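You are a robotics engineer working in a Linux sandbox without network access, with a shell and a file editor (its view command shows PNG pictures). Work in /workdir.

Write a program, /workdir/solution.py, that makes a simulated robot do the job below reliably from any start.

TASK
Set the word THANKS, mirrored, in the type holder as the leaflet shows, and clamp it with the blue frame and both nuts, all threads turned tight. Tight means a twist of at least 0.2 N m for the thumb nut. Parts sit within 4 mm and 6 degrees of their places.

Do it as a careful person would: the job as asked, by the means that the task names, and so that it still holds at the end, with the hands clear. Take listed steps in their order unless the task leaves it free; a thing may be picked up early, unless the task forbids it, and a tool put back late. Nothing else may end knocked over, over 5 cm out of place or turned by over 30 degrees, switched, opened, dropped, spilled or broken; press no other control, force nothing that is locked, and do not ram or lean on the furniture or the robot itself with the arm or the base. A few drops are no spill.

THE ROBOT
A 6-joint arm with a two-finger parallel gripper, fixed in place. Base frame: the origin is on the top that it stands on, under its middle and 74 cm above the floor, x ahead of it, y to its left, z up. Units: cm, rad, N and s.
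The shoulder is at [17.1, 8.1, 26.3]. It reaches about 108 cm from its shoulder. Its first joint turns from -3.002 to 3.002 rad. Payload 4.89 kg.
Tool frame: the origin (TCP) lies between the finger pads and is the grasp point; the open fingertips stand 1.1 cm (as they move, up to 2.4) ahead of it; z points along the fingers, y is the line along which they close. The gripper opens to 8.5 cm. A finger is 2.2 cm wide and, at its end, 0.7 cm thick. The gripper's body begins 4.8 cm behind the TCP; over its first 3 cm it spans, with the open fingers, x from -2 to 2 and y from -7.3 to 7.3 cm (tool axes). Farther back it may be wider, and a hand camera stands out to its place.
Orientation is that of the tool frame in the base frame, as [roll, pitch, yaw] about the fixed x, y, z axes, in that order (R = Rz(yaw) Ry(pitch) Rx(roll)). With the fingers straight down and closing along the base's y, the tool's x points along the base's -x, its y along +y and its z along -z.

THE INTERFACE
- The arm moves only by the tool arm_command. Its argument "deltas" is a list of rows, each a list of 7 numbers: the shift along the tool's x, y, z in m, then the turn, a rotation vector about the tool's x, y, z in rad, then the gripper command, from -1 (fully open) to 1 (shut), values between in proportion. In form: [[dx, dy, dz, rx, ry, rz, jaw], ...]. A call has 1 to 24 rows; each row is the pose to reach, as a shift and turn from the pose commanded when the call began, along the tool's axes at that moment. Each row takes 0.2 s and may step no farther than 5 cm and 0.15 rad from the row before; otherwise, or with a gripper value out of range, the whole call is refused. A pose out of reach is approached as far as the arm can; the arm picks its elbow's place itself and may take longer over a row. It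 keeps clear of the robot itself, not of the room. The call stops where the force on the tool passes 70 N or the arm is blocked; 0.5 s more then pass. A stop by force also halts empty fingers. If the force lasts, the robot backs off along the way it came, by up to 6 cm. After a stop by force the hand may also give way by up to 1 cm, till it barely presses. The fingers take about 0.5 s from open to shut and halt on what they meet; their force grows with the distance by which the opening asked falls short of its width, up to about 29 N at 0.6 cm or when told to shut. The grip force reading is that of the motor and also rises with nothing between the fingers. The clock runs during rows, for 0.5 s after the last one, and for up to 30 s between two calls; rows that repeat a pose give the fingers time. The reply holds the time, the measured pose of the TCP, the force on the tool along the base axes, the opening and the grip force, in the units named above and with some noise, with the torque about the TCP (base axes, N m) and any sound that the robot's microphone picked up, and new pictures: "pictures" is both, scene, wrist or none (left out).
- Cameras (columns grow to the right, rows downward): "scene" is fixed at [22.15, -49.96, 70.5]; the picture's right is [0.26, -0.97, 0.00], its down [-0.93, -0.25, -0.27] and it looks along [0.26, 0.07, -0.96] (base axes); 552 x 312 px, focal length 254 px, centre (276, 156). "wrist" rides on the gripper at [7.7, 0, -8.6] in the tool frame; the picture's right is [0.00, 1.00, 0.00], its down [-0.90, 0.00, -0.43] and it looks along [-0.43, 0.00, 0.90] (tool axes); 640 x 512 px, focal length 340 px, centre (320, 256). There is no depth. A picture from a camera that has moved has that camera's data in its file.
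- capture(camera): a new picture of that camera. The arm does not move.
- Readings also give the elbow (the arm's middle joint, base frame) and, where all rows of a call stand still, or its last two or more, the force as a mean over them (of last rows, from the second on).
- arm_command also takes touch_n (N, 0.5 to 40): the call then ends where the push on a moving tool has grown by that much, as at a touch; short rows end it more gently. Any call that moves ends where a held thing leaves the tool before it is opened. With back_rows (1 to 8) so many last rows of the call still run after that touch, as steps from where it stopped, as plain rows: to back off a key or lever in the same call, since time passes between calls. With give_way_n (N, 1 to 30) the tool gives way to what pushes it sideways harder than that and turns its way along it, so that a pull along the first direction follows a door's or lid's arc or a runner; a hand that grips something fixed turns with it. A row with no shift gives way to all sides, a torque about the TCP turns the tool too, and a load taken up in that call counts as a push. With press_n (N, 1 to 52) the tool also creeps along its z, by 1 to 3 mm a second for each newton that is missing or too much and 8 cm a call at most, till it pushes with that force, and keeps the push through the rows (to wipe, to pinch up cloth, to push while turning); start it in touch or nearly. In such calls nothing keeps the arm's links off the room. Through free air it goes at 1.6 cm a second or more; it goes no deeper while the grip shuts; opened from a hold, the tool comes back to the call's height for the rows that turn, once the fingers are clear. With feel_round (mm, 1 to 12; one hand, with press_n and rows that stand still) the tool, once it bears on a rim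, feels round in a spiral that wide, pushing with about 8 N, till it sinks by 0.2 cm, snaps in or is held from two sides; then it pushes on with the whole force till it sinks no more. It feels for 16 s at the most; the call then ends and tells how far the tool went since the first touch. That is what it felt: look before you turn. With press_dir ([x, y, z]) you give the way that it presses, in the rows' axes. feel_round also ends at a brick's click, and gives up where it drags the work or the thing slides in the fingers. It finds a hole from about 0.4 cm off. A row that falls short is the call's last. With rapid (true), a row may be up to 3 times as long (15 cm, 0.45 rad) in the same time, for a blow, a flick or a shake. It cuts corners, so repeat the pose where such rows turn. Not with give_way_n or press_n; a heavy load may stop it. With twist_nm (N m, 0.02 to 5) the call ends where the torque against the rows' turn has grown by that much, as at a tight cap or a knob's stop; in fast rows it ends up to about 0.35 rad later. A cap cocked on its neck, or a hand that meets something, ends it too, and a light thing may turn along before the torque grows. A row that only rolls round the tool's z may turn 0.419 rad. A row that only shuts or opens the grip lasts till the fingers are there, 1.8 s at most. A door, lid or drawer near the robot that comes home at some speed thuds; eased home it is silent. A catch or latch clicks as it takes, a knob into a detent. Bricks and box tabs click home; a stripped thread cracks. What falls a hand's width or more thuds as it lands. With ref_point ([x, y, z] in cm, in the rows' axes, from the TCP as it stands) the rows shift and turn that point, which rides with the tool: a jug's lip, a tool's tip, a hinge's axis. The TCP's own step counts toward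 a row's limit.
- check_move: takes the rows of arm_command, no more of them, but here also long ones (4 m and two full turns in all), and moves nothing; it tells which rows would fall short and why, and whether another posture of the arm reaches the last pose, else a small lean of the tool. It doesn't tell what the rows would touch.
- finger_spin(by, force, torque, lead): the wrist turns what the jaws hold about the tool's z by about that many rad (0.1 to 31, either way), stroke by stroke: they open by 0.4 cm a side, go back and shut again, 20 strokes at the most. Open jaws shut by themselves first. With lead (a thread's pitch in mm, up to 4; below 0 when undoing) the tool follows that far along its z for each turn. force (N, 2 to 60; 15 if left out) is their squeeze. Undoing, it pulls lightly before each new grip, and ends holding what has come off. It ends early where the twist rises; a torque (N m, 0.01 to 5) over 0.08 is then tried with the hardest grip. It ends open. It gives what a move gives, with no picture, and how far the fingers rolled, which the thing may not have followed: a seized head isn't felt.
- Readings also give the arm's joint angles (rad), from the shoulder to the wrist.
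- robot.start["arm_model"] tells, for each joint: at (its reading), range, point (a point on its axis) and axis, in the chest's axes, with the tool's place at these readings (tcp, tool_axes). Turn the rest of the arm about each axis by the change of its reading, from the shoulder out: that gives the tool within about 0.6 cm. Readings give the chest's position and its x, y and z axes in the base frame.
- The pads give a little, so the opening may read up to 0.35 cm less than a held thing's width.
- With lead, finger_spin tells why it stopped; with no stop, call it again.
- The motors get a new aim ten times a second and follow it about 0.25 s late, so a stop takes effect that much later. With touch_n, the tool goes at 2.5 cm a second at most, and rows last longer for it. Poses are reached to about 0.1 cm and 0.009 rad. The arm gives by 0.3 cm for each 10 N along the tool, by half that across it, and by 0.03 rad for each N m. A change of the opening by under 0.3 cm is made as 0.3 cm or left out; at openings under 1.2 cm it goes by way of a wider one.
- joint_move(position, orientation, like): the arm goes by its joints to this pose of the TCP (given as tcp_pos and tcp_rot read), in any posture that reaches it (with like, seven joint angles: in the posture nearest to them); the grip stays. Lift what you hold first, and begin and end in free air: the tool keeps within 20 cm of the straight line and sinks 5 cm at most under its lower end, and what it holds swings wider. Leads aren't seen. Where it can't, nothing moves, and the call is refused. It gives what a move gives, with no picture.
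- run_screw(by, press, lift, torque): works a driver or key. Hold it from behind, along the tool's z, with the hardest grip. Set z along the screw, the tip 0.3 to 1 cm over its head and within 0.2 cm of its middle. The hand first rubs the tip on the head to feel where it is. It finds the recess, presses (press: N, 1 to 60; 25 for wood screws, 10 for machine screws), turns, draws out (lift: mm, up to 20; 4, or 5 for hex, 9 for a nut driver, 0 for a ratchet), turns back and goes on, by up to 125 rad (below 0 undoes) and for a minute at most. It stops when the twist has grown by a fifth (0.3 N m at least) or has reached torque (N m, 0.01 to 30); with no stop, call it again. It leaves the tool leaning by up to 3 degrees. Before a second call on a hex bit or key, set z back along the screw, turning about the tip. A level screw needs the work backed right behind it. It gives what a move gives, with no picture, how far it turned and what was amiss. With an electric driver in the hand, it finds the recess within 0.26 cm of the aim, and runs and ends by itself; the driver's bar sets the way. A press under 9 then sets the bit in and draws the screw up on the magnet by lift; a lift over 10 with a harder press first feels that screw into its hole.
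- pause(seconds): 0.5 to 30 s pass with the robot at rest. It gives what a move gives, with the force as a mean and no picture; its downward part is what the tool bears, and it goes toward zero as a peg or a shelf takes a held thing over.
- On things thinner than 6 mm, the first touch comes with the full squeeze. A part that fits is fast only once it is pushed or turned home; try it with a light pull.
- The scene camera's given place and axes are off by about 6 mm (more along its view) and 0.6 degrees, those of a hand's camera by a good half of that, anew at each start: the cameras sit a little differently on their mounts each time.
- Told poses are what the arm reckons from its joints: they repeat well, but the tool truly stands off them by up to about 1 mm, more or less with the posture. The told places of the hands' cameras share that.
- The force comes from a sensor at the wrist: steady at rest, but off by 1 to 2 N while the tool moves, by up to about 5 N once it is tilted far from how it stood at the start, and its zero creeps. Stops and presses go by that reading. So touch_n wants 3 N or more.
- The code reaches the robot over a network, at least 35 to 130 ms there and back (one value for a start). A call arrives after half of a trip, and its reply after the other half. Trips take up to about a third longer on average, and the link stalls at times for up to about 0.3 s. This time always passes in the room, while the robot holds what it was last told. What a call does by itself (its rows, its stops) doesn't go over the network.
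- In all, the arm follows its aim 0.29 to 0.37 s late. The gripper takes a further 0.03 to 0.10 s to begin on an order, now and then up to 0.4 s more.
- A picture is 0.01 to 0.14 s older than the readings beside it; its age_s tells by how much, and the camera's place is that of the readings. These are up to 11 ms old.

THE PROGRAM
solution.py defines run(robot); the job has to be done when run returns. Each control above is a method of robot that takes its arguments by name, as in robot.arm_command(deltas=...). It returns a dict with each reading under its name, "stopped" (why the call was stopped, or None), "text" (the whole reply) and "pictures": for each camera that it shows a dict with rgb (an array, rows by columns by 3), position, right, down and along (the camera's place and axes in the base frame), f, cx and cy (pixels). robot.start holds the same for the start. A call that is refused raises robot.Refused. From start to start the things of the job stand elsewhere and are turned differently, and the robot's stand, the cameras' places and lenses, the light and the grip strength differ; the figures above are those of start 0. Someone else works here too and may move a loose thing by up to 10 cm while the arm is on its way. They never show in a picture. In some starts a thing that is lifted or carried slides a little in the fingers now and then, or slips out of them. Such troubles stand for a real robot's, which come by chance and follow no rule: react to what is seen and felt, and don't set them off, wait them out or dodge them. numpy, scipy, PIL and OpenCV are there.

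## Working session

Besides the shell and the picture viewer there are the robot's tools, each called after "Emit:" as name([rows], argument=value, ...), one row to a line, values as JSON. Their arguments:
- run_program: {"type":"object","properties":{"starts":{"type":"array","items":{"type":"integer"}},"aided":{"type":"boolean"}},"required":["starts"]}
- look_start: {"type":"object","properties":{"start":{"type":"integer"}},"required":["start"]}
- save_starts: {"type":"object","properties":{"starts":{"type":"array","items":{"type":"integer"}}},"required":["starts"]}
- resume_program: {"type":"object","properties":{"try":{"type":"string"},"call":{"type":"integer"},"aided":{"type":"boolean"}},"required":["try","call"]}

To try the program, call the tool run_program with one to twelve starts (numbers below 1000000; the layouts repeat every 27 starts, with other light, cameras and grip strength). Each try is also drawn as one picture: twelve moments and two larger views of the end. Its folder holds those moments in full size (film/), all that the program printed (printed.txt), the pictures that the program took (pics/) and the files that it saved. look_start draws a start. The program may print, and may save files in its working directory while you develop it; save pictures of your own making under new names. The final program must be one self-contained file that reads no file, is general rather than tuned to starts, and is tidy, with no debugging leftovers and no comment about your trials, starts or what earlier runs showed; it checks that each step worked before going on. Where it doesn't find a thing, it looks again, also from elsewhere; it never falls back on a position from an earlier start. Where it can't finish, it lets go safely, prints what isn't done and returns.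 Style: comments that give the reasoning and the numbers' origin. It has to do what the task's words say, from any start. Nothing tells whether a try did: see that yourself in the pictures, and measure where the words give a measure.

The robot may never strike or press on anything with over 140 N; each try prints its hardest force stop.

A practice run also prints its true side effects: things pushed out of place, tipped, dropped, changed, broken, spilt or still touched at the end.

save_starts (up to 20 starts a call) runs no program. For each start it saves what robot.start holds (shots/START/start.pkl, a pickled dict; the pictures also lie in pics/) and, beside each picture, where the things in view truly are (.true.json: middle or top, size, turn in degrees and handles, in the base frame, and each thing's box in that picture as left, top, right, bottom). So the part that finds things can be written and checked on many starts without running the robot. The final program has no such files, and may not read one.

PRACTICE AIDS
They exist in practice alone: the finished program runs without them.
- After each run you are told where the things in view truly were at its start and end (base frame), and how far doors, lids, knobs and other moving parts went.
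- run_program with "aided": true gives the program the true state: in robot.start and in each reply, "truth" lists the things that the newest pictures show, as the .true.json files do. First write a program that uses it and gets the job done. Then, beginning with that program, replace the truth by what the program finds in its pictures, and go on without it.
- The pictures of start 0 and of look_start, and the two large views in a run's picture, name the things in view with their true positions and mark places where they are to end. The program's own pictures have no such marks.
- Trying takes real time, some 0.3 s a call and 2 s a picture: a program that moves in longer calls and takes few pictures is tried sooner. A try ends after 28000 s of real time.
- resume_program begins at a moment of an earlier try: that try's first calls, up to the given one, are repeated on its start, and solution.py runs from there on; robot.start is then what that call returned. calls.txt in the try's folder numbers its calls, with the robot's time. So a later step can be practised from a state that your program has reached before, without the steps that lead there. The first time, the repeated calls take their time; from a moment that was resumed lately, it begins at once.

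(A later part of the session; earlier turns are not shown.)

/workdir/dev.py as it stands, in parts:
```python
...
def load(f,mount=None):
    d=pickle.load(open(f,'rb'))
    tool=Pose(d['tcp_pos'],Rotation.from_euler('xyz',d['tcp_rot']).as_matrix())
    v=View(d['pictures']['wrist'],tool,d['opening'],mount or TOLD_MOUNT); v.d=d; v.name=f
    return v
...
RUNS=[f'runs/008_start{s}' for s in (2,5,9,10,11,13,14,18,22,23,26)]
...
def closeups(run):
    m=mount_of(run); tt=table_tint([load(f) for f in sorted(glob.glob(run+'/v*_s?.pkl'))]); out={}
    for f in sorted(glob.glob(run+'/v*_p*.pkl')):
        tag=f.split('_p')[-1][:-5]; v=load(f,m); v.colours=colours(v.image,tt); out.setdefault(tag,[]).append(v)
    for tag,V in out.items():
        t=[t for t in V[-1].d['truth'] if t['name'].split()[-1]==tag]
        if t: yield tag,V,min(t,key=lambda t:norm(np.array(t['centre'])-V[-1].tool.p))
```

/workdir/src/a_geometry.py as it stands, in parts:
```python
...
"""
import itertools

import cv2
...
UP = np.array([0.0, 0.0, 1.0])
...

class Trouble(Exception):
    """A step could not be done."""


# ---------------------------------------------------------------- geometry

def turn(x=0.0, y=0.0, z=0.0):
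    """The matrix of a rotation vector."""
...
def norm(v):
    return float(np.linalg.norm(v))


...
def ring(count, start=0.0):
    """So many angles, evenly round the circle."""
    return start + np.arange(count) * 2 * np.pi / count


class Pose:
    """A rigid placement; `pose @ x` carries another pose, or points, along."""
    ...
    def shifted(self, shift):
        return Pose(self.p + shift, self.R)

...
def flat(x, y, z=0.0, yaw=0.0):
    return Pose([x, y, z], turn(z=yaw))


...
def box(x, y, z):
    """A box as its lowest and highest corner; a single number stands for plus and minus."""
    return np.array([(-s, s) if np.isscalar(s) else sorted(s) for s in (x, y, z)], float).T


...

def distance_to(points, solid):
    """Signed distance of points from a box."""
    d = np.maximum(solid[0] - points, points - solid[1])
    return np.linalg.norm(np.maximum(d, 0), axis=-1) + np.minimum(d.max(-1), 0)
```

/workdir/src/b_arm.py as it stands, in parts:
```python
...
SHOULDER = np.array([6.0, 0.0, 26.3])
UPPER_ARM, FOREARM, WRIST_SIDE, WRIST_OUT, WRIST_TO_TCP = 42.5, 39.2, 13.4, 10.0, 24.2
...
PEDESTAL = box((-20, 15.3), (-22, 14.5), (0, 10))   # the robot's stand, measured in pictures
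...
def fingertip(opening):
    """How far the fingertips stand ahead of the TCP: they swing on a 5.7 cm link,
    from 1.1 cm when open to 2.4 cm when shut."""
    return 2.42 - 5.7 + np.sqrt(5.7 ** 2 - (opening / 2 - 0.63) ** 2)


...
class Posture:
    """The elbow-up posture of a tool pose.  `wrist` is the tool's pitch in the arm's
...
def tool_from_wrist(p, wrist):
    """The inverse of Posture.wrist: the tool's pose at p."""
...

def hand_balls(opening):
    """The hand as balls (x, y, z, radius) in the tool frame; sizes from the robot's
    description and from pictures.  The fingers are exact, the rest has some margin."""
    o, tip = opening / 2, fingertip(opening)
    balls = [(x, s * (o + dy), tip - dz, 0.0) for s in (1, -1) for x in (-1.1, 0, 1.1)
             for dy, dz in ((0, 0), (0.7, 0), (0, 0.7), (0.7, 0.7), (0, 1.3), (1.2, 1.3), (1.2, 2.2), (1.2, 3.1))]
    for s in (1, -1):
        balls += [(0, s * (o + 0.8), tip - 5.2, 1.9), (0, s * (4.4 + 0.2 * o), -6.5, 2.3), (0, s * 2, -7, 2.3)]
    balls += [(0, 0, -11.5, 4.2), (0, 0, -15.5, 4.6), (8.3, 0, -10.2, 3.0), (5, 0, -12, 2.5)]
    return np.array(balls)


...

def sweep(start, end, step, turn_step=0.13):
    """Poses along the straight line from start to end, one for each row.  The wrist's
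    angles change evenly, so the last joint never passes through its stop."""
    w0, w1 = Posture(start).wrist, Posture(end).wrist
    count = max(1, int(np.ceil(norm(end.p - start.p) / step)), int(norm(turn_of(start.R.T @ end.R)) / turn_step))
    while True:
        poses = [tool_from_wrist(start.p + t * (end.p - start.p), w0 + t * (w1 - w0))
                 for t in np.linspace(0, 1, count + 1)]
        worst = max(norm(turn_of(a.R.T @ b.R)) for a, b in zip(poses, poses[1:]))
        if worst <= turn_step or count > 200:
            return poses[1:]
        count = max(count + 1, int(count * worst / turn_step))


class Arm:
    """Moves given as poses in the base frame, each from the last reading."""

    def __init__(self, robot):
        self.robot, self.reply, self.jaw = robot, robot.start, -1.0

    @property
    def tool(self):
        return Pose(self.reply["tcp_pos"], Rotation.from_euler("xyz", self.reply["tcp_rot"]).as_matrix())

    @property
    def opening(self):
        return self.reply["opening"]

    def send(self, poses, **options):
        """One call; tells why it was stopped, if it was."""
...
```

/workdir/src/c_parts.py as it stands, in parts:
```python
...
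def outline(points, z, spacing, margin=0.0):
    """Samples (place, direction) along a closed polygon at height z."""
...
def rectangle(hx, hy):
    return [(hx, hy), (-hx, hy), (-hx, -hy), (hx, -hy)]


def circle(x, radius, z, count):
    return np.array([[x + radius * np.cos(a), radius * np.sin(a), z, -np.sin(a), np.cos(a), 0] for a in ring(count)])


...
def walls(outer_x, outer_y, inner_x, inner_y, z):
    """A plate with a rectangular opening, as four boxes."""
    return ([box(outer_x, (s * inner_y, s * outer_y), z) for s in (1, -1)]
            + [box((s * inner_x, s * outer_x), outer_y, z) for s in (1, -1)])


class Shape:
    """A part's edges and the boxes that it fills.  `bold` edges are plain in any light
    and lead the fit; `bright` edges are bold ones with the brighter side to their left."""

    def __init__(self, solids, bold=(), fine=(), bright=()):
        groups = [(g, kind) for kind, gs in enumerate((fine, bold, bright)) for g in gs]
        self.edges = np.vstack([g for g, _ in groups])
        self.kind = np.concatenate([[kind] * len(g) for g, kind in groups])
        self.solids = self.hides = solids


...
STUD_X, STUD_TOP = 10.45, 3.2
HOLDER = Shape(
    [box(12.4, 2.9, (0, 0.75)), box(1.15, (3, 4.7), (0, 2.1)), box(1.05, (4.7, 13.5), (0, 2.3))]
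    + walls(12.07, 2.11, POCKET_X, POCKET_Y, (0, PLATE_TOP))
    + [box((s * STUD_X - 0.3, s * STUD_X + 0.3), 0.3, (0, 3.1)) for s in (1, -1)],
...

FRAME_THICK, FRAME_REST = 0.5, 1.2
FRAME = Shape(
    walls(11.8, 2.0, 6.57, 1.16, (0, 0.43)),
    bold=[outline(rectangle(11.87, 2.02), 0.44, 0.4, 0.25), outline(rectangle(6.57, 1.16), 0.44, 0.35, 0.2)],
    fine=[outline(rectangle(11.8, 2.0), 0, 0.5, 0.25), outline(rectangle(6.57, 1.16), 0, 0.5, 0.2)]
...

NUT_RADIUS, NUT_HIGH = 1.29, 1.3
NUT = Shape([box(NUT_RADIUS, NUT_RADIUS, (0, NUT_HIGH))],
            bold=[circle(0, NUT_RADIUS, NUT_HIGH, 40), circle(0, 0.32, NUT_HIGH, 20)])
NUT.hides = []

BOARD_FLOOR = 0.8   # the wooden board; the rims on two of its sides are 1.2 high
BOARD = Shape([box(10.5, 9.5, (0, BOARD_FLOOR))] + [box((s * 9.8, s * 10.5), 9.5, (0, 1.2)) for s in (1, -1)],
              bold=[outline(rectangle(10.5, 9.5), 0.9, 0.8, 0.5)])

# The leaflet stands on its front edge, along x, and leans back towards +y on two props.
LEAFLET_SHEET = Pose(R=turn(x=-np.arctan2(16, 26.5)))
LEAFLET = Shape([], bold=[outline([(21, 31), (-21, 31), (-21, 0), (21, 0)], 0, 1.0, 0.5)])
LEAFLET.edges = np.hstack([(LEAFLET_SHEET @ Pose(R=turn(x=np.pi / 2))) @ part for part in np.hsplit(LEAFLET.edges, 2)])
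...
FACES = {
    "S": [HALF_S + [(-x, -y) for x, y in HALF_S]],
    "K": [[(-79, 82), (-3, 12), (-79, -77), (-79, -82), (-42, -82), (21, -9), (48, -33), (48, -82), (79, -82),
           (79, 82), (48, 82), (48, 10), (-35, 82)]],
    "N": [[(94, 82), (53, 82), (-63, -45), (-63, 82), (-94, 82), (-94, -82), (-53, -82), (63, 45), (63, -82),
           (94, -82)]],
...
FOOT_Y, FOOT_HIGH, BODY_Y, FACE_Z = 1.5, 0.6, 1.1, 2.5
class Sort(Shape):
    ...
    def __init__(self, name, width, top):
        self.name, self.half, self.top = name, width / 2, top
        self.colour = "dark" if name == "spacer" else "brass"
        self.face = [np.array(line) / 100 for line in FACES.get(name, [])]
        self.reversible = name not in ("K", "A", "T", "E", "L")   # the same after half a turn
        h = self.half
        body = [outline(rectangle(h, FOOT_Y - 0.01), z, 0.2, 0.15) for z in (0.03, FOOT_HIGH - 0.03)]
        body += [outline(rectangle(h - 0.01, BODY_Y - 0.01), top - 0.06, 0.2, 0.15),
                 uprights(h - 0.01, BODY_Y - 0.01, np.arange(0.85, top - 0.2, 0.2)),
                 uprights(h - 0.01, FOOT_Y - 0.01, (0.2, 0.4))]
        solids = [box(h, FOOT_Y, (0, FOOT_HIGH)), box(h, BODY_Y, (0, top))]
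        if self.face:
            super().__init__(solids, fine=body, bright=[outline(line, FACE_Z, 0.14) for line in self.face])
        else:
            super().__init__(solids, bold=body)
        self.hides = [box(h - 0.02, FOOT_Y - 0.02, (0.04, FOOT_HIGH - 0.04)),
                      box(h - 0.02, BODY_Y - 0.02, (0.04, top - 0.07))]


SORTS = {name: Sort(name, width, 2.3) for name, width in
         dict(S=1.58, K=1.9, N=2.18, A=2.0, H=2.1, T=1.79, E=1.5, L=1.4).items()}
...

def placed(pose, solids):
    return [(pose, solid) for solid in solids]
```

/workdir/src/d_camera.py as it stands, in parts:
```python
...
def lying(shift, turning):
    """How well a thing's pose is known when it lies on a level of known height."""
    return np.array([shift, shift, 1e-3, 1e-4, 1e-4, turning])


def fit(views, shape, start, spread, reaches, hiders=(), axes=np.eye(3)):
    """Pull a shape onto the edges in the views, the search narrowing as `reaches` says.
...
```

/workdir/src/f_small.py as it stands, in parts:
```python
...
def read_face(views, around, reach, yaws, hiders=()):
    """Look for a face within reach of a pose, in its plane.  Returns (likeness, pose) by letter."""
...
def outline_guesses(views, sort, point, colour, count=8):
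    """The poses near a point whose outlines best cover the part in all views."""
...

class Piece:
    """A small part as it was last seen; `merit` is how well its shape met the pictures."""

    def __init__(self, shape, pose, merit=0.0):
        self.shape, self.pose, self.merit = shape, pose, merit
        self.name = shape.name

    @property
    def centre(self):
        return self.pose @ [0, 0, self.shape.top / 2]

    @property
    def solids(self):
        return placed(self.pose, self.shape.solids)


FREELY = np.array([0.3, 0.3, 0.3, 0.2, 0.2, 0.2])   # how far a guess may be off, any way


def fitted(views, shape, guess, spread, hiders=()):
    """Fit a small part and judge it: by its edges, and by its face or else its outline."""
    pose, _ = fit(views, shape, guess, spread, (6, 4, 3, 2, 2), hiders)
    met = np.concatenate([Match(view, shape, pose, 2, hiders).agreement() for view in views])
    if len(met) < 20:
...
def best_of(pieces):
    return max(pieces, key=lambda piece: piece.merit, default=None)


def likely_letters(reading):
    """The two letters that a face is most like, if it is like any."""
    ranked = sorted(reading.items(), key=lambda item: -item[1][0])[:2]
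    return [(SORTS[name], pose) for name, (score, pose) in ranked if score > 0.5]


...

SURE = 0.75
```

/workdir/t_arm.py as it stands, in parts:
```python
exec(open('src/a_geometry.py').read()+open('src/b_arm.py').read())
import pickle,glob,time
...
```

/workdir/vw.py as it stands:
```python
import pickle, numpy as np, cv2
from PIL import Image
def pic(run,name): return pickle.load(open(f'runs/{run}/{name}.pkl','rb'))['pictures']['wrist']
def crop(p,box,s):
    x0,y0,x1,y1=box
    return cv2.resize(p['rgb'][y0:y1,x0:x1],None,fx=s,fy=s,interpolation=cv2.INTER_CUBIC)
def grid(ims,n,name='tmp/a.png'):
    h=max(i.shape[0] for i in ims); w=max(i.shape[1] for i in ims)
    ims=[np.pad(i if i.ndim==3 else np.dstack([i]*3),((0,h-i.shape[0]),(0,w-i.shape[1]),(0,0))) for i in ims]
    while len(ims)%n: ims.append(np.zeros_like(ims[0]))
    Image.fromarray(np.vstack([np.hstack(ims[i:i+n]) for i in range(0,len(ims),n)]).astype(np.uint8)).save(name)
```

```bash
cd /workdir && cat lay.py | head -40; cat tmp/v10.py; echo -----; cat tmp/v11.py; echo -----; cat tmp/v12.py; echo ----; cat tmp/v9.py; echo ---; cat tmp/v8.py; cat shots/5/pics/000_scene.true.json | head -c 2500; ls shots/5 shots/5/pics runs/010_start24 | head -50
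```

```text
import json,pickle
for i in range(40):
    T={}
    for c in ('scene','wrist'):
        for k,t in enumerate(json.load(open(f'shots/{i}/pics/000_{c}.true.json'))['things']):
            T[(t['name'],tuple(t['centre']))]=t
    d=pickle.load(open(f'shots/{i}/start.pkl','rb'))
    print(i,'tcp',d['tcp_pos'],d['tcp_rot'][2],'cam',d['pictures']['scene']['position'],d['pictures']['scene']['f'],d['pictures']['scene']['rgb'].shape, d['pictures']['wrist']['f'],d['pictures']['wrist']['rgb'].shape)
    print('   ',' | '.join(f"{t['name'].split()[-1]} {t['centre'][0]:.0f},{t['centre'][1]:.0f},{t['foot_top_z'][0]:.1f} y{t['yaw']:.0f}"+(f" T{t['tilt']}" if t['tilt'] else '') for t in T.values()))
exec(open('/workdir/dev.py').read())
ims=[]
for run in RUNS:
    T=truths(run); V=[load(f) for f in sorted(glob.glob(run+'/v*_s?.pkl'))]
    t0=time.time(); tt=table_tint(V)
    for v in V: v.colours=colours(v.image,tt)
    top=TopView(V)
    s,lp=top.search(LEAFLET_LOOKS,ring(120))
    def err(p,t,sym=1): 
        d=tpose(t).step_to(p); a=(np.degrees(d[5])+180/sym)%(360/sym)-180/sym; return np.round([d[0],d[1],a],1)
    lp2,q=fit(V,LEAFLET,lp,lying(2,0.1),(12,8,6,4,3))
    print(run[-2:],'leaf',round(s,2),err(lp,T['leaflet']),err(lp2,T['leaflet']),round(q,2),end=' ')
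    top=TopView(V,[(lp2@p,b) for p,b in LEAFLET_SOLIDS[:1]]+[(Pose(),PEDESTAL)])
    for nm,L,Y,sym in (('type holder',HOLDER_LOOKS,ring(120),1),('clamp frame',FRAME_LOOKS,ring(120)[:60],2),('type board',BOARD_LOOKS,ring(120)[:60],2)):
        s,p=top.search(L,Y); print(nm.split()[1],round(s,2),err(p,T[nm],sym),end=' ')
    print(round(time.time()-t0,1))
    im=np.zeros(top.places.shape[:2]+(3,))
    for c,col in dict(green=(0,90,0),wood=(200,150,100),grey=(200,200,200),blue=(0,0,255),brown=(150,50,0),dark=(255,0,255),brass=(255,255,0)).items():
        im+=top.share(c,1.3)[...,None]*col
    im=np.clip(im,0,255).astype(np.uint8); hull=top.table()
    cv2.polylines(im,[((hull-top.places[0,0])/0.4).astype(np.int32)],True,(255,0,0))
    ims.append(cv2.resize(im[::-1],None,fx=2,fy=2))
grid(ims[:8],4)
-----
exec(open('/workdir/dev.py').read())
for run in RUNS:
    T=truths(run); m=mount_of(run); V=[load(f,m) for f in sorted(glob.glob(run+'/v*_[sc]?.pkl'))]
    t0=time.time(); tt=table_tint(V)
    for v in V: v.colours=colours(v.image,tt)
    top=TopView(V[:7]); hull=top.table(); ins=top.inside(hull)
    s,lp=top.search(LEAFLET_LOOKS,ring(120),ins>5)
    def err(p,t,sym=1): 
        d=tpose(t).step_to(p); a=(np.degrees(d[5])+180/sym)%(360/sym)-180/sym; return np.round([d[0],d[1],a],1)
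    lp2,q=fit(V,LEAFLET,lp,lying(2,0.1),(12,8,6,4,3))
    print(run[-2:],'leaf',round(s,2),err(lp,T['leaflet']),err(lp2,T['leaflet']),round(q,2))
    hiders=[(lp2@p,b) for p,b in LEAFLET_SOLIDS[:1]]+[(Pose(),PEDESTAL)]
    top=TopView(V,hiders)
    for col,z,least in (('brass',1.7,0.2),('dark',1.4,0.15),('grey',1.3,0.25)):
        out=[]
        for s,p in top.spots(col,z,least):
            if cv2.pointPolygonTest(hull,tuple(map(float,p[:2])),True)<-1: continue
            k,t=min(T.items(),key=lambda kt:norm(np.array(kt[1]['centre'][:2])-p[:2])); d=norm(np.array(t['centre'][:2])-p[:2])
            txt=f"{t['name'].split()[-1] if d<2 else '?(%.0f,%.0f)'%tuple(p[:2])}{'*' if t['tilt'] and d<2 else ''}:{s:.2f}"+(f"/{d:.1f}" if d<2 else '')
            if col=='brass':
                B=[(sc,n,lv) for lv in (0,0.8) for n,(sc,_) in read_face(V,flat(*p[:2],lv),1.2,ring(60),hiders).items()]; B.sort(reverse=True)
                o=[b for b in B if b[1]!=B[0][1]][0]
                txt+=f"[{B[0][1]}{B[0][0]:.2f}@{B[0][2]} {o[1]}{o[0]:.2f}]"
            out.append(txt)
        print('   ',col,' '.join(out))
    print(round(time.time()-t0,1))
-----
exec(open('/workdir/dev.py').read())
ims=[]; rng=np.random.default_rng(0)
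for run in RUNS:
    for tag,V,t in closeups(run):
        if tag in('nut','spacer'): continue
        c=np.array(t['centre']); t0=time.time()
        p=examine_letter(V,c+rng.uniform(-.9,.9,3),(0,0.8),[])
        print(run[-2:],tag,t['tilt'],'|',p.name,round(p.merit,2),'t',round(np.degrees(p.pose.tilt)),'dyaw',round(np.degrees(p.pose.yaw)-t['yaw']),np.round(p.pose@[0,0,1.25]-c,1),round(time.time()-t0,1),end='\n' if t['tilt'] else ' ;; ')
        if t['tilt']:
            for v in V:
                b=around(v,c,45); ims.append(overlay(v,[(p.shape,p.pose)],3,b))
            m=part_mask(V[0],'brass'); b=around(V[0],c,45); ims.append(cv2.resize(((m[b[1]:b[3],b[0]:b[2]]+1)*127).astype(np.uint8),None,fx=3,fy=3))
    print()
grid(ims,6)
----
exec(open('/workdir/dev.py').read())
run='runs/008_start2'; T=truths(run); lp=tpose(T['leaflet']); solids=[(lp@p,b) for p,b in LEAFLET_SOLIDS]
a,b=load(run+'/v0039_pt0.pkl'),load(run+'/v0041_pt1.pkl')
print(lp.p,np.degrees(lp.yaw),[t for t in b.d['truth'] if t['name']=='leaflet'])
print(a.tool.p,Posture(a.tool).wrist,b.tool.p,Posture(b.tool).wrist)
for p in sweep(a.tool,b.tool,1,0.06):
    hb=hand_balls(4); P=p@hb[:,:3]
    d=np.array([distance_to(q.inv()@P,s)-hb[:,3] for q,s in solids])
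    i,j=np.unravel_index(d.argmin(),d.shape)
    print(np.round(Posture(p).wrist,2),round(clearance(p,4,solids),2),'hand',round(d.min(),2),i,hb[j],np.round(lp.inv()@P[j],1))
c=load(run+'/v0043_ps0.pkl'); print(c.tool.p,Posture(c.tool).wrist)
grid([gam(a.image),gam(b.image)],2)
---
exec(open('/workdir/dev.py').read())
for f in sorted(glob.glob('runs/008_start2/v*.pkl')):
    v=load(f); L=[t for t in v.d['truth'] if t['name']=='leaflet']
    print(os.path.basename(f)[1:-4],L[0]['centre'][:2] if L else None,end='; ')
print()
def chroma(im):
    l=np.log(cv2.GaussianBlur(im,(0,0),0.8)+4); return np.dstack([l[...,0]-l[...,1],l[...,2]-l[...,1],l[...,1]])
for run in RUNS:
    T=truths(run); m=mount_of(run); V=[load(f,m) for f in sorted(glob.glob(run+'/v*_[sc]?.pkl'))]
    G=[];C={k:[] for k in ('wood','steel','blue','handle','brass','nut','leaf','spacer')}
    for v in V:
        c=chroma(v.image); g=(c[...,0]<-0.1)&(c[...,1]<0.1)&(c[...,1]>-0.4)&(c[...,2]>3.6)&~v.cover(v.hand,6)
        g0=np.median(c[g],0); G.append(g0)
        def add(k,P):
            P=np.array(P); u=v.project(P); ok=v.in_picture(u)&~hidden(P,v.camera.p,v.hand)
            if ok.any(): C[k]+=list(v.sample(u[ok][None],c.astype(np.float32))[0]-g0)
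        R=np.random.default_rng(0).uniform(-1,1,(40,3))
        add('wood',tpose(T['type board'])@(R*[8,8,0]+[0,0,.8])); h=tpose(T['type holder'])
        add('steel',h@(R*[11,2,0]+[0,0,1.4])); add('handle',h@(R*[.4,2,0]+[0,10.5,2])); add('blue',tpose(T['clamp frame'])@(R*[1,1.5,0]+[8.5,0,.5]))
        add('leaf',tpose(T['leaflet'])@(LEAFLET_SHEET@(R*[19,0,0.2]+[0,0,.5])))
        for k,t in T.items():
            if not isinstance(k,str): add('nut',tpose(t)@(R[:8]*[.2,.3,0]+[.8,0,1.3]))
        if 'steel spacer' in T: add('spacer',tpose(T['steel spacer'])@(R[:8]*[.3,.8,0]+[0,0,1.2]))
    G=np.array(G); print(run[-2:],'green',np.round(G.mean(0),2),np.round(G.std(0),2))
    print('    ',' '.join(f"{k} {np.round(np.percentile(np.array(c),[10,90],axis=0).T,2).tolist()}" for k,c in C.items() if c))
{"time_s": 0.0, "things": [{"name": "type holder", "centre": [24.5, -58.2, 1.6], "size": [25.0, 16.5, 3.2], "yaw": 93.0, "tilt": 0, "foot_top_z": [0.0, 3.2], "box": [274, 177, 330, 241]}, {"name": "brass letter s", "centre": [21.6, -93.6, 2.1], "size": [1.6, 3.0, 2.5], "yaw": -1.0, "tilt": 0, "foot_top_z": [0.8, 3.3], "box": [208, 262, 219, 273]}, {"name": "brass letter k", "centre": [28.9, -95.9, 1.0], "size": [1.9, 3.0, 2.5], "yaw": -76.0, "tilt": 90, "foot_top_z": [0.0, 1.9], "box": [218, 283, 229, 296]}, {"name": "brass letter n", "centre": [16.5, -89.4, 2.1], "size": [2.2, 3.0, 2.5], "yaw": 125.0, "tilt": 0, "foot_top_z": [0.8, 3.3], "box": [208, 242, 219, 251]}, {"name": "brass letter a", "centre": [40.3, -66.0, 1.3], "size": [2.0, 3.0, 2.5], "yaw": -124.0, "tilt": 0, "foot_top_z": [0.0, 2.5], "box": [306, 241, 314, 251]}, {"name": "brass letter h", "centre": [40.3, -84.5, 1.3], "size": [2.1, 3.0, 2.5], "yaw": 127.0, "tilt": 0, "foot_top_z": [0.0, 2.5], "box": [267, 285, 277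, 296]}, {"name": "brass letter t", "centre": [37.8, -50.3, 1.3], "size": [1.8, 3.0, 2.5], "yaw": -178.0, "tilt": 0, "foot_top_z": [0.0, 2.5], "box": [328, 204, 338, 213]}, {"name": "steel spacer", "centre": [43.8, -72.9, 1.1], "size": [1.2, 3.0, 2.1], "yaw": -36.0, "tilt": 0, "foot_top_z": [0.0, 2.1], "box": [299, 267, 308, 274]}, {"name": "clamp frame", "centre": [27.4, -34.0, 1.5], "size": [23.6, 4.0, 0.5], "yaw": 159.0, "tilt": 0, "foot_top_z": [1.2, 1.7], "box": [322, 131, 360, 188]}, {"name": "thumb nut", "centre": [48.0, -26.7, 0.7], "size": [2.6, 2.6, 1.3], "yaw": 20.0, "tilt": 0, "foot_top_z": [0.0, 1.3], "box": [390, 179, 398, 186]}, {"name": "thumb nut", "centre": [36.0, -24.5, 0.7], "size": [2.6, 2.6, 1.3], "yaw": 159.0, "tilt": 0, "foot_top_z": [0.0, 1.3], "box": [368, 153, 376, 160]}, {"name": "leaflet", "centre": [-4.1, -48.6, 13.3], "size": [42.0, 19.3, 26.5], "yaw": 92.0, "tilt": 0, "foot_top_z": [0.0, 26.5], "box": [177, 39, 308, 184]}, {"name": "frame rest", "centre": [27.4, -34.0, 0.6], "size": [16.8, 7.0, 1.2], "yaw": 159.0, "tilt": 0, "foot_top_z": [0.0, 1.2], "box": [322, 137, 359, 182]}]}runs/010_start24:
calls.txt
film
film.png
pics
printed.txt
solution.py
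state.pk
v0004_s0.pkl
v0006_s1.pkl
v0008_s2.pkl
v0011_c0.pkl
v0013_c1.pkl
v0015_c2.pkl
v0017_c3.pkl
v0021_fhover.pkl
v0036_fa.pkl
v0041_fb.pkl
v0047_fc.pkl
v0050_fafter.pkl
v0053_nhover.pkl
v0066_na.pkl
v0072_nb.pkl
v0074_nspin0.pkl
v0076_nspin1.pkl
v0078_nspin2.pkl
v0080_nspin3.pkl

shots/5:
pics
start.pkl

shots/5/pics:
000_scene.json
000_scene.png
000_scene.true.json
000_wrist.json
000_wrist.png
000_wrist.true.json
```

View /workdir/start0/pics/000_scene.png

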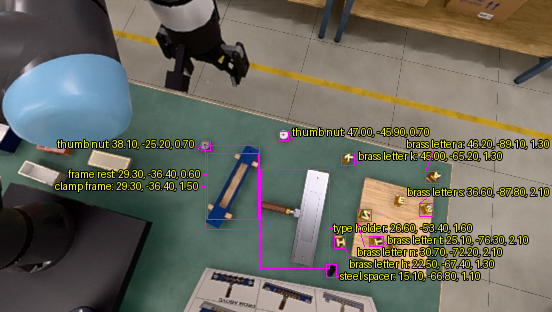

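```bash
cd /workdir && cat > mklay.py <<'EOF'
import json,glob,pickle,re,numpy as np
L={i:{} for i in range(27)}
def add(i,t):
    n=t['name']
    if 'nut' in n:
        for k,u in L[i].items():
            if 'nut' in k and np.hypot(*(np.array(u['centre'][:2])-t['centre'][:2]))<2: return
        n='nut%d'%sum('nut' in k for k in L[i])
    L[i].setdefault(n,t)
for d in sorted(glob.glob('shots/*')):
    i=int(d.split('/')[-1])%27
    for f in glob.glob(d+'/pics/*.true.json'):
        for t in json.load(open(f))['things']: add(i,t)
for d in sorted(glob.glob('runs/008_start*')):
    i=int(d.split('start')[-1])%27
    for f in sorted(glob.glob(d+'/v*_s?.pkl')):
        for t in pickle.load(open(f,'rb'))['truth']:
            if t['name'] not in L[i] and not ('nut' in t['name'] and 'nut1' in L[i]): add(i,t)
pickle.dump(L,open('layouts.pk','wb'))
want=['type holder','clamp frame','type board','leaflet','steel spacer','nut0','nut1']+['brass letter '+c for c in 'sknahtel']
for i in L: print(i,[w.split()[-1] for w in want if w not in L[i]],[k for k in L[i] if k not in want and k!='frame rest'],end=' | ')
EOF
python3 mklay.py; cat runs/010_start24/printed.txt | cut -c1-400 | tail -22
```

```text
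0 [] [] | 1 ['board', 'e', 'l'] ['nesting box lid'] | 2 [] ['nesting box lid', 'nesting box'] | 3 ['board', 'e'] [] | 4 [] ['nesting box lid'] | 5 [] ['nesting box lid', 'nesting box'] | 6 ['board', 'e', 'l'] ['nesting box lid'] | 7 ['board', 'e', 'l'] ['nesting box lid'] | 8 ['board', 'leaflet', 'e', 'l'] ['nesting box lid', 'nesting box'] | 9 [] ['nesting box lid'] | 10 [] ['ribbon reel', 'nesting box lid'] | 11 [] ['nesting box lid'] | 12 [] [] | 13 [] ['nesting box lid'] | 14 [] ['nesting box lid', 'nesting box'] | 15 ['board', 'e', 'l'] [] | 16 ['board', 'leaflet', 't', 'e', 'l'] [] | 17 ['board', 'e', 'l'] [] | 18 [] ['nesting box lid'] | 19 ['board', 'e', 'l'] [] | 20 ['board', 'e', 'l'] [] | 21 ['board', 'e', 'l'] [] | 22 [] ['nesting box lid'] | 23 [] ['nesting box lid', 'nesting box'] | 24 ['board', 's', 'e'] [] | 25 ['board', 'leaflet', 'e', 'l'] ['nesting box lid'] | 26 [] ['nesting box lid'] | down None
['t: 57.0', 'force: [0.5, -0.6, 0.2]', 'mean force: [-0.05, -0.05, 2.36]', 'moment: [0.05, 0.09, 0.0]', 'opening: 4.0', 'gripper_force: 29.8', "joints allow a turn about the tool's z of: [4.189, -1.92]"]
lifted [ 0.   0.3 -2.2] ['t: 60.7', 'force: [0.0, -0.4, -1.3]', 'mean force: [0.09, -0.23, -1.12]', 'moment: [0.06, 0.03, -0.02]', 'opening: 4.0', 'gripper_force: 29.8']
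   a held change [-0.09 -0.   -0.03  0.45  0.09  0.02] 0.87 holder change [-0.07  0.03 -0.14] 0.78 frame in holder [-0.13  0.01  3.71  0.39  0.26 -0.09]
   b held change [-0.    0.   -0.01 -0.02  0.    0.  ] 0.87 holder change [ 0.03 -0.02  0.06] 0.8 frame in holder [ 0.    0.01  3.57 -0.14  0.38 -0.09]
insert stopped in row 16: the force on the tool changed by as much as was asked; the commanded pose now lies on the row's line, as far along as the tool got [-0.04  0.03  1.4   0.37 -0.02 -0.09] ['t: 83.5', 'force: [0.0, -0.1, 0.9]', 'moment: [-0.07, -0.01, 0.02]', 'opening: 4.0', 'gripper_force: 29.6', "joints allow a turn about the tool's z of: [2.967, -2.967]", "stopped in row 16: the force on 
   c held change [-0.   -0.    0.01  0.37 -0.06  0.02] 0.87 holder change [-0.02  0.01 -0.  ] 0.74 frame in holder [-0.02  0.02  1.42  0.74  0.03 -0.07]
{'name': 'clamp frame', 'centre': [34.3, -47.3, 1.7], 'size': [23.6, 4.0, 0.5], 'yaw': 108.0, 'tilt': 0, 'foot_top_z': [1.5, 2.0]} {'name': 'type holder', 'centre': [29.4, -48.9, 1.6], 'size': [25.0, 16.5, 3.2], 'yaw': 108.0, 'tilt': 0, 'foot_top_z': [0.0, 3.2]}
0.9249306043211657
['t: 102.1', 'force: [-0.2, -0.5, 0.3]', 'mean force: [-0.07, -0.35, 0.27]', 'moment: [0.08, -0.04, 0.01]', 'opening: 2.59', 'gripper_force: 30.1', "joints allow a turn about the tool's z of: [2.618, -3.316]"]
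held change [-0.07 -0.06 -0.04 -0.12  0.28 -0.  ] 0.8476000974006477 [-0.01 -0.01 -0.   -0.    0.   -0.01] 0.8774382210203632
touch stopped in row 12: the force on the tool changed by as much as was asked; the commanded pose now lies on the row's line, as far along as the tool got [ 0.01317216 -0.01997982  2.53280722] ['t: 118.8', 'force: [0.1, 0.7, 0.5]', 'moment: [0.12, -0.01, 0.01]', 'opening: 2.59', 'gripper_force: 29.8', "joints allow a turn about the tool's z of: [2.967, -2.967]", "stopped in row 12: the force on t
call 72
spin [ 31.15 -37.34   4.9 ] ['t: 183.4', 'force: [-0.3, -0.4, 0.2]', 'mean force: [-0.1, -0.55, -0.24]', 'moment: [0.05, -0.03, 0.0]', 'opening: 3.9', 'gripper_force: 0.0', 'fingers rolled: 18.326', 'strokes: 7']
[{'name': 'type holder', 'centre': [29.4, -48.9, 1.6], 'size': [25.0, 16.5, 3.2], 'yaw': 108.0, 'tilt': 0, 'foot_top_z': [0.0, 3.2]}, {'name': 'thumb nut', 'centre': [31.1, -37.3, 2.9], 'size': [2.6, 2.6, 1.3], 'yaw': 92.0, 'tilt': 0, 'foot_top_z': [2.3, 3.6]}, {'name': 'thumb nut', 'centre': [41.8, -10.5, 0.7], 'size': [2.6, 2.6, 1.3], 'yaw': -158.0, 'tilt': 0, 'foot_top_z': [0.0, 1.3]}]
spin [ 31.15 -37.3    4.63] ['t: 245.7', 'force: [0.0, -0.7, -0.1]', 'mean force: [0.02, -0.52, -0.06]', 'moment: [0.11, 0.01, 0.01]', 'opening: 3.84', 'gripper_force: 0.0', 'fingers rolled: 15.708', 'strokes: 6']
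[{'name': 'type holder', 'centre': [29.4, -48.9, 1.6], 'size': [25.0, 16.5, 3.2], 'yaw': 108.0, 'tilt': 0, 'foot_top_z': [0.0, 3.2]}, {'name': 'thumb nut', 'centre': [31.1, -37.3, 2.7], 'size': [2.6, 2.6, 1.3], 'yaw': -87.0, 'tilt': 0, 'foot_top_z': [2.0, 3.3]}, {'name': 'thumb nut', 'centre': [41.8, -10.5, 0.7], 'size': [2.6, 2.6, 1.3], 'yaw': -158.0, 'tilt': 0, 'foot_top_z': [0.0, 1.3]}]
spin [ 31.13 -37.29   4.43] ['t: 305.5', 'force: [0.0, -0.1, -0.2]', 'mean force: [-0.12, -0.27, -0.08]', 'moment: [0.01, -0.01, 0.0]', 'opening: 3.84', 'gripper_force: 0.1', 'fingers rolled: 7.348', 'strokes: 7', 'stopped: the twist at the wrist rose to the torque asked for']
[{'name': 'type holder', 'centre': [29.4, -48.8, 1.6], 'size': [25.0, 16.5, 3.2], 'yaw': 108.0, 'tilt': 0, 'foot_top_z': [0.0, 3.2]}, {'name': 'thumb nut', 'centre': [31.2, -37.3, 2.6], 'size': [2.6, 2.6, 1.3], 'yaw': -81.0, 'tilt': 0, 'foot_top_z': [2.0, 3.3]}, {'name': 'thumb nut', 'centre': [41.8, -10.5, 0.7], 'size': [2.6, 2.6, 1.3], 'yaw': -158.0, 'tilt': 0, 'foot_top_z': [0.0, 1.3]}]
spin [ 31.15 -37.2    4.33] ['t: 328.8', 'force: [-0.1, -0.3, -0.2]', 'mean force: [0.08, -0.15, -0.35]', 'moment: [0.04, -0.01, -0.01]', 'opening: 3.84', 'gripper_force: 0.0', 'fingers rolled: 0.506', 'strokes: 2', 'stopped: the twist at the wrist rose to the torque asked for']
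[{'name': 'type holder', 'centre': [29.4, -48.7, 1.6], 'size': [25.0, 16.5, 3.2], 'yaw': 108.0, 'tilt': 0, 'foot_top_z': [0.0, 3.2]}, {'name': 'thumb nut', 'centre': [31.2, -37.2, 2.6], 'size': [2.6, 2.6, 1.3], 'yaw': -81.0, 'tilt': 0, 'foot_top_z': [2.0, 3.3]}, {'name': 'thumb nut', 'centre': [41.8, -10.5, 0.7], 'size': [2.6, 2.6, 1.3], 'yaw': -158.0, 'tilt': 0, 'foot_top_z': [0.0, 1.3]}]
```

```bash
cd /workdir && cp -r src src_bak1 && python3 - <<'EOF'
import re
s=open('src/a_geometry.py').read()
s=s.replace('''class Trouble(Exception):
    """A step could not be done."""
''','''class Trouble(Exception):
    """A step cannot be done."""


class Mishap(Trouble):
    """A step went wrong in a way that a new try may mend."""
''')
s=s.replace('''    @property
    def yaw(self):''','''    def levelled(self):
        return flat(*self.p, self.yaw)

    @property
    def yaw(self):''')
s=s.replace('''def distance_to(points, solid):
    """Signed distance of points from a box."""''','''def placed(pose, solids):
    return [(pose, solid) for solid in solids]


def distance_to(points, solid):
    """Signed distance of points from a box."""''')
open('src/a_geometry.py','w').write(s)

s=open('src/b_arm.py').read()
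a=s.index('def hand_balls'); b=s.index('def sweep')
s=s[:a]+'''@functools.lru_cache(None)
def hand_balls(opening):
    """The hand as balls (x, y, z, radius) in the tool frame; sizes from the robot's
    description and from pictures.  The fingers are exact, the rest has some margin."""
    o, tip = opening / 2, fingertip(opening)
    balls = [(x, s * (o + dy), tip - dz, 0.0) for s in (1, -1) for x in np.linspace(-1.1, 1.1, 5)
             for dy, dz in ((0, 0), (0.7, 0), (0, 0.7), (0.7, 0.7), (0, 1.3), (1.2, 1.3), (1.2, 2.2), (1.2, 3.1))]
    for s in (1, -1):
        balls += [(0, s * (o + 0.8), tip - 5.2, 1.9), (0, s * (4.4 + 0.2 * o), -6.5, 2.3), (0, s * 2, -7, 2.3)]
    balls += [(0, 0, -11.5, 4.2), (0, 0, -15.5, 4.6), (8.3, 0, -10.2, 3.0), (5, 0, -12, 2.5)]
    return np.array(balls)


class Room:
    """What the robot has to keep clear of: a floor, its stand, its own upper arm and
    the given solids (pairs of pose and box)."""

    def __init__(self, solids, floor=0.0):
        poses, boxes = zip((Pose(), PEDESTAL), *solids)
        self.places, self.axes = np.array([[pose.p] for pose in poses]), np.array([pose.R for pose in poses])
        self.boxes, self.floor = np.array(boxes).transpose(1, 0, 2)[:, :, None], floor

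    def clearance(self, tool, opening, load=np.zeros((0, 3))):
        """The least gap at this pose, far below zero if it is out of reach.  `load` is
        points of a held part, in the tool frame."""
        posture = Posture(tool)
        if not posture.reachable:
            return -99.0
        hand = hand_balls(round(opening, 1))
        middle = posture.centre - WRIST_OUT * posture.link
        first = middle - WRIST_SIDE * posture.side
        wrist = [posture.centre + d * tool.R[:, 2] for d in (4, 0, -3)]
        wrist += [middle + d * posture.link for d in (5, 0, -2)]
        forearm = [first + d * posture.side for d in (9, 4.5, -2)]
        forearm += [first + t * (posture.elbow - first) for t in np.arange(0, 0.8, 0.1)]
        points = np.vstack([tool @ load, tool @ hand[:, :3], wrist, forearm])
        # The links have a radius of 4 cm; the rest is margin.
        radii = np.r_[np.zeros(len(load)), hand[:, 3], [5.2] * len(wrist), [5.5] * len(forearm)]
        gaps = np.minimum(distance_to((points - self.places) @ self.axes, self.boxes).min(0), points[:, 2] - self.floor)
        # The upper arm swings in the same plane as the hand.
        upper = SHOULDER + WRIST_SIDE * posture.side + np.outer(np.linspace(0, 0.6, 5), posture.elbow - SHOULDER)
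        apart = np.linalg.norm(points[:-len(forearm), None] - upper, axis=2).min(1) - 6.5
        return min((gaps - radii).min(), (apart - radii[:len(apart)]).min())


'''+s[b:]
a=s.index('class Arm:')
s=s[:a]+'''def route(start, end, clearance):
    """Poses to go by in straight lines, ending with `end`.  Detours are grown from both
    ends: first lifts, then places drawn by lot.  None if there is no way."""
    need = min(0.6, clearance(start), clearance(end)) - 0.1

    def clear(a, b):
        poses = sweep(a, b, 1.5, 0.08)
        return all(clearance(pose) > need for pose in poses[::4] + poses[2::4] + poses[1::2])

    def detours():
        for lift in (4, 9, 16, 26):
            for pose in (start, end):
                yield pose.shifted(UP * lift)
        lot = np.random.default_rng(0)
        wrists = np.array([Posture(pose).wrist for pose in (start, end)])
        for count in range(500):
            t, stray = lot.choice([0, 0.5, 1]), min(0.3 + count / 100, 1.3)
            p = start.p + t * (end.p - start.p) + stray * lot.uniform([-20, -20, -3], [20, 20, 22])
            wrist = wrists[0] + lot.choice([t, lot.random()]) * (wrists[1] - wrists[0])
            yield tool_from_wrist(p, wrist * [lot.random(), lot.random(), 1] + stray * lot.normal(0, [0.2, 0.1, 0.5]))

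    if clear(start, end):
        return [end]
    trees = [[start]], [[end]]
    for via in detours():
        if clearance(via) > max(need, 0):
            out, back = links = [next((path for path in tree[:12] if clear(path[-1], via)), None) for tree in trees]
            if out and back:
                return out[1:] + [via] + back[::-1]
            for tree, path in zip(trees, links):
                if path:
                    tree.append(path + [via])
    return None


'''+s[a:]
open('src/b_arm.py','w').write(s)
s=open('src/a_geometry.py').read()
s=s.replace('import itertools\n','import functools\nimport itertools\n')
open('src/a_geometry.py','w').write(s)
EOF
cat > tmp/w1.py <<'EOF'
import pickle,numpy as np,itertools
L=pickle.load(open('layouts.pk','rb'))
for i,T in L.items():
    small={k:t for k,t in T.items() if 'letter' in k or 'spacer' in k or 'nut' in k}
    d=sorted((round(float(np.hypot(*(np.array(a['centre'][:2])-b['centre'][:2]))),1),k[-1],l[-1]) for (k,a),(l,b) in itertools.combinations(small.items(),2))[:1]
    cl=[(k.split()[-1],t['centre'][:2],t['size'],t['yaw']) for k,t in T.items() if ('box' in k or 'reel' in k)]
    near=[(k,round(float(np.hypot(*(np.array(t['centre'][:2])-c[1]))),1),c[2]) for k,t in small.items() for c in cl if np.hypot(*(np.array(t['centre'][:2])-c[1]))<13]
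    h=T['type holder']; f=T['clamp frame']; l=T.get('leaflet')
    print(i,d[0],near,'H',h['centre'][:2],h['yaw'],'F',f['centre'][:2],f['yaw'],'L',l and (l['centre'][:2],l['yaw']))
EOF
python3 tmp/w1.py
```

```text
0 (4.3, 't', 'l') [] H [26.6, -53.4] 2.0 F [29.3, -36.4] 170.0 L ([0.0, -57.9], 96.0)
1 (7.6, 'k', 't') [] H [22.5, -60.9] 87.0 F [35.9, -38.4] -180.0 L ([-2.4, -53.9], 101.0)
2 (5.0, 'h', 'l') [] H [29.3, -63.8] -101.0 F [35.9, -44.7] 179.0 L ([-0.2, -58.0], 91.0)
3 (4.7, 'h', 't') [] H [22.5, -54.2] -61.0 F [28.5, -31.6] -162.0 L ([-3.4, -65.4], 93.0)
4 (6.4, 't', 'e') [] H [35.8, -55.3] 174.0 F [24.0, -34.5] -170.0 L ([-3.5, -56.0], 89.0)
5 (4.6, 'n', 'l') [] H [24.5, -58.2] 93.0 F [27.4, -34.0] 159.0 L ([-4.1, -48.6], 92.0)
6 (6.9, 'a', 'h') [] H [23.2, -54.5] 105.0 F [21.2, -34.6] -179.0 L ([-4.2, -46.3], 87.0)
7 (9.2, 's', 'a') [] H [38.1, -51.6] -1.0 F [36.9, -33.2] 156.0 L ([2.3, -53.3], 90.0)
8 (5.5, 'k', 'r') [] H [31.0, -62.8] 2.0 F [35.3, -35.5] 171.0 L None
9 (4.8, 'n', 'h') [] H [22.9, -53.2] 101.0 F [31.5, -30.5] -156.0 L ([-2.8, -46.8], 99.0)
10 (7.7, 't', 'r') [] H [26.0, -52.1] 89.0 F [33.7, -29.2] -155.0 L ([2.7, -50.2], 100.0)
11 (7.5, 'r', 'e') [] H [20.1, -56.0] 93.0 F [23.5, -34.3] 177.0 L ([-1.0, -56.4], 88.0)
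12 (7.6, 'h', 'e') [] H [27.7, -52.9] 88.0 F [17.9, -32.3] -180.0 L ([-0.5, -61.3], 88.0)
13 (4.6, 's', 'r') [] H [31.7, -34.9] 180.0 F [38.8, -20.3] 178.0 L ([3.4, -49.9], 88.0)
14 (5.8, 'a', 't') [] H [29.6, -48.4] -5.0 F [35.1, -31.8] -178.0 L ([-0.7, -61.4], 90.0)
15 (7.0, 'k', 'a') [] H [28.6, -53.4] 92.0 F [29.1, -34.2] -173.0 L ([-6.1, -52.7], 104.0)
16 (4.9, 's', 'a') [] H [25.8, -49.6] -5.0 F [38.2, -31.3] 172.0 L None
17 (6.5, 'k', '1') [] H [18.0, -53.2] -88.0 F [29.8, -31.0] 164.0 L ([-5.6, -46.0], 100.0)
18 (4.4, 's', 'r') [] H [21.9, -52.8] 100.0 F [37.9, -32.3] 171.0 L ([-2.8, -50.6], 93.0)
19 (6.5, 'h', 't') [] H [23.9, -57.0] 180.0 F [34.4, -35.3] -163.0 L ([-2.9, -68.3], 98.0)
20 (5.4, 's', 'r') [] H [26.9, -63.5] 103.0 F [40.6, -40.3] 159.0 L ([0.0, -57.7], 88.0)
21 (6.7, 'k', 'n') [] H [21.7, -55.3] 88.0 F [32.8, -32.6] -170.0 L ([-4.2, -66.4], 88.0)
22 (7.1, 'a', 't') [] H [27.3, -48.2] 104.0 F [33.9, -25.6] -177.0 L ([2.6, -52.3], 93.0)
23 (5.7, 'h', 'l') [] H [20.9, -65.8] 81.0 F [33.6, -41.7] 153.0 L ([-3.4, -72.1], 88.0)
24 (7.4, 'n', 'h') [] H [29.4, -48.9] 108.0 F [33.1, -27.3] 176.0 L ([2.3, -51.6], 81.0)
25 (5.6, 's', 'n') [] H [33.2, -49.5] -2.0 F [36.5, -29.3] -159.0 L None
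26 (5.8, 't', 'r') [] H [25.3, -47.3] -165.0 F [20.0, -26.4] 148.0 L ([-4.2, -48.6], 91.0)
```

```bash
cd /workdir && python3 - <<'EOF'
s=open('src/c_parts.py').read()
s=s.replace('''    and lead the fit; `bright` edges are bold ones with the brighter side to their left."""

    def __init__(self, solids, bold=(), fine=(), bright=()):
''','''    and lead the fit; `bright` edges are bold ones with the brighter side to their left.
    The parts that are handled also have a colour, a height, the width by which they are
    set, and the turns about their z that leave them looking the same."""

    def __init__(self, name, solids, bold=(), fine=(), bright=(), colour=None, top=0.0, width=0.0, turns=(0.0,)):
        self.name, self.colour, self.top, self.width, self.turns = name, colour, top, width, turns
''')
s=s.replace('''HOLDER = Shape(
    [box''','''HOLDER = Shape(
    "holder",
    [box''')
s=s.replace('''FRAME_THICK, FRAME_REST = 0.5, 1.2
FRAME = Shape(
    walls(11.8, 2.0, 6.57, 1.16, (0, 0.43)),
''','''FRAME_LAID, FRAME_SEAT = 1.2, 1.45   # its underside on its wooden rest and on the holder
FRAME = Shape(
    "frame", walls(11.8, 2.0, 6.57, 1.16, (0, 0.43)), colour="blue", top=0.5, width=4.0, turns=ring(2),
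''')
s=s.replace('''NUT_RADIUS, NUT_HIGH = 1.29, 1.3
NUT = Shape([box(NUT_RADIUS, NUT_RADIUS, (0, NUT_HIGH))],
            bold=[circle(0, NUT_RADIUS, NUT_HIGH, 40), circle(0, 0.32, NUT_HIGH, 20)])
''','''REST_SOLIDS = [box(8.4, 1.1, (0, 1.15))] + [box((s * 7.0, s * 8.4), 3.5, (0, 1.15)) for s in (1, -1)]

NUT_RADIUS, NUT_HIGH = 1.29, 1.3
NUT = Shape(
    "nut", [box(x, y, (0, NUT_HIGH)) for x, y in ((1.25, 0.5), (0.95, 0.95), (0.5, 1.25))],
    colour="grey", top=NUT_HIGH, width=2 * NUT_RADIUS, turns=ring(24),
    bold=[circle(0, NUT_RADIUS, NUT_HIGH, 40), circle(0, 0.32, NUT_HIGH, 20)])
''')
s=s.replace('''BOARD = Shape([box(10.5, 9.5, (0, BOARD_FLOOR))] + [box((s * 9.8, s * 10.5), 9.5, (0, 1.2)) for s in (1, -1)],
              bold=[outline(rectangle(10.5, 9.5), 0.9, 0.8, 0.5)])
''','''BOARD = Shape(
    "board", [box(10.5, 9.5, (0, BOARD_FLOOR))] + [box((s * 9.8, s * 10.5), 9.5, (0, 1.2)) for s in (1, -1)],
    bold=[outline(rectangle(10.5, 9.5), 0.9, 0.8, 0.5)])
''')
s=s.replace('LEAFLET = Shape([], bold','LEAFLET = Shape("leaflet", [], bold')
s=s.replace('''        self.name, self.half, self.top = name, width / 2, top
        self.colour = "dark" if name == "spacer" else "brass"
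        self.face = [np.array(line) / 100 for line in FACES.get(name, [])]
        self.reversible = name not in ("K", "A", "T", "E", "L")   # the same after half a turn
        h = self.half
''','''        self.half = h = width / 2
        self.face = [np.array(line) / 100 for line in FACES.get(name, [])]
''')
s=s.replace('''        solids = [box(h, FOOT_Y, (0, FOOT_HIGH)), box(h, BODY_Y, (0, top))]
        if self.face:
            super().__init__(solids, fine=body, bright=[outline(line, FACE_Z, 0.14) for line in self.face])
        else:
            super().__init__(solids, bold=body)
''','''        edges = dict(fine=body, bright=[outline(line, FACE_Z, 0.14) for line in self.face]) if self.face else dict(bold=body)
        super().__init__(name, [box(h, FOOT_Y, (0, FOOT_HIGH)), box(h, BODY_Y, (0, top))], **edges,
                         colour="dark" if name == "spacer" else "brass", top=top, width=2 * BODY_Y,
                         turns=ring(2 if name in ("S", "N", "H", "spacer") else 1))
''')
s=s[:s.index('def placed')].rstrip()+'''


class Piece:
    """A part at a pose; `merit` is how well its shape met the pictures there."""

    def __init__(self, shape, pose, merit=0.0):
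        self.shape, self.pose, self.merit = shape, pose, merit
        self.name = shape.name

    @property
    def centre(self):
        return self.pose @ [0, 0, self.shape.top / 2]

    @property
    def solids(self):
        return placed(self.pose, self.shape.solids)

    def carried_by(self, pose):
        return Piece(self.shape, pose @ self.pose, self.merit)


'''
open('src/c_parts.py','w').write(s)
s=open('src/f_small.py').read()
a=s.index('class Piece'); b=s.index('FREELY =')
s=s[:a]+s[b:]
s=s.replace('\n\nSURE = 0.75','')
s=s.replace('''FREELY = np.array([0.3, 0.3, 0.3, 0.2, 0.2, 0.2])   # how far a guess may be off, any way
''','''FREELY = np.array([0.3, 0.3, 0.3, 0.2, 0.2, 0.2])   # how far a guess may be off, any way
SURE = 0.7   # the merit above which a part counts as recognised
''')
open('src/f_small.py','w').write(s.rstrip()+'\n')
EOF
cat > tmp/w2.py <<'EOF'
exec(open('/workdir/dev.py').read())
# merits of true and false hypotheses for all small parts
rng=np.random.default_rng(0)
for run in RUNS:
    out=[]
    for tag,V,t in closeups(run):
        c=np.array(t['centre']); pt=c+np.r_[rng.uniform(-.6,.6,2),0]
        if tag=='nut':
            r=[]
            for lv in (0,0.8):
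                g,_=fit(V,NUT,flat(*pt[:2],lv),lying(0.8,1e-4),(20,14,10,8))
                r.append(fitted(V,NUT,g,lying(0.3,1e-4)))
            f=fitted(V,NUT,r[0].pose,FREELY*[1,1,1,1,1,1e-4])
            out.append(f"nut {r[0].merit:.2f}/{r[1].merit:.2f} {norm(r[0].centre-c):.2f} z{f.pose.p[2]:.2f} t{np.degrees(f.pose.tilt):.1f}")
        elif tag=='spacer':
            S=SORTS['spacer']
            P=sorted([fitted(V,S,g,FREELY) for g in outline_guesses(V,S,pt,'dark')],key=lambda p:-p.merit)
            out.append('sp '+' '.join(f"{p.merit:.2f}@{np.degrees(p.pose.tilt):.0f}" for p in P[:3])+f" z{P[0].pose.p[2]:.2f}")
        elif not t['tilt']:
            lv=t['foot_top_z'][0]
            R=read_face(V,flat(*pt[:2],lv),1.8,ring(60))
            P=sorted([fitted(V,SORTS[n],p,lying(0.3,0.1)) for n,(sc,p) in R.items()],key=lambda p:-p.merit)
            R=read_face(V,flat(*pt[:2],0.8-lv),1.8,ring(60))
            Q=best_of([fitted(V,s,p,lying(0.3,0.1)) for s,p in likely_letters(R)])
            out.append(f"{P[0].name}{P[0].merit:.2f}>{P[1].name}{P[1].merit:.2f},{Q.merit if Q else 0:.2f}")
        else:
            Q=best_of([fitted(V,s,p,lying(0.3,0.1)) for lv in (0,.8) for s,p in likely_letters(read_face(V,flat(*pt[:2],lv),1.8,ring(60)))])
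            out.append(f"*{tag} asupright {Q.merit if Q else 0:.2f}")
    print(run[-2:],' | '.join(out))
EOF
python3 tmp/w2.py
```

```text
t2 sp 0.82@1 0.82@1 0.76@155 z0.78 | H0.77>L0.58,0.36 | T0.83>L0.71,0.28 | S0.80>E0.55,0.29 | nut 0.85/0.51 0.14 z-0.08 t1.3
t5 *k asupright 0.30 | sp 0.77@2 0.77@2 0.73@156 z0.08 | S0.78>E0.44,0.00 | N0.79>H0.57,0.37 | nut 0.84/0.49 0.10 z-0.02 t1.6
t9 *s asupright 0.55 | sp 0.73@3 0.68@79 0.67@32 z-0.16 | T0.74>L0.60,0.00 | H0.83>T0.59,0.41 | nut 0.83/0.49 0.05 z-0.01 t0.6
10 sp 0.84@92 0.64@48 0.64@48 z0.59 | T0.85>L0.67,0.00 | H0.83>L0.61,0.29 | S0.86>E0.61,0.00 | nut 0.88/0.53 0.13 z-0.01 t1.5
11 *s asupright 0.49 | sp 0.78@1 0.78@1 0.63@10 z0.76 | T0.81>L0.67,0.32 | H0.83>L0.62,0.47 | nut 0.83/0.54 0.06 z0.07 t0.5
13 *a asupright 0.00 | sp 0.74@0 0.74@0 0.62@153 z-0.06 | H0.77>T0.53,0.00 | T0.86>L0.71,0.00 | nut 0.87/0.49 0.10 z-0.06 t0.9
14 *k asupright 0.36 | sp 0.87@1 0.87@1 0.74@23 z-0.07 | N0.70>H0.49,0.00 | T0.84>L0.70,0.50 | nut 0.90/0.54 0.05 z-0.03 t1.3
18 *n asupright 0.52 | sp 0.78@0 0.78@0 0.59@106 z-0.06 | K0.80>T0.55,0.00 | T0.82>L0.65,0.29 | nut 0.87/0.50 0.05 z-0.07 t0.5
22 *a asupright 0.56 | sp 0.78@1 0.78@1 0.71@29 z-0.02 | S0.77>E0.52,0.35 | T0.83>L0.73,0.50 | nut 0.82/0.52 0.07 z0.01 t0.6
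23 sp 0.78@1 0.78@17 0.76@88 z0.72 | T0.78>L0.65,0.41 | H0.75>L0.58,0.49 | S0.82>E0.59,0.33 | nut 0.87/0.64 0.05 z-0.03 t0.5
26 sp 0.81@1 0.81@1 0.64@30 z-0.03 | T0.80>L0.64,0.34 | H0.83>T0.59,0.34 | S0.83>E0.58,0.00 | nut 0.89/0.55 0.08 z-0.00 t0.9
```

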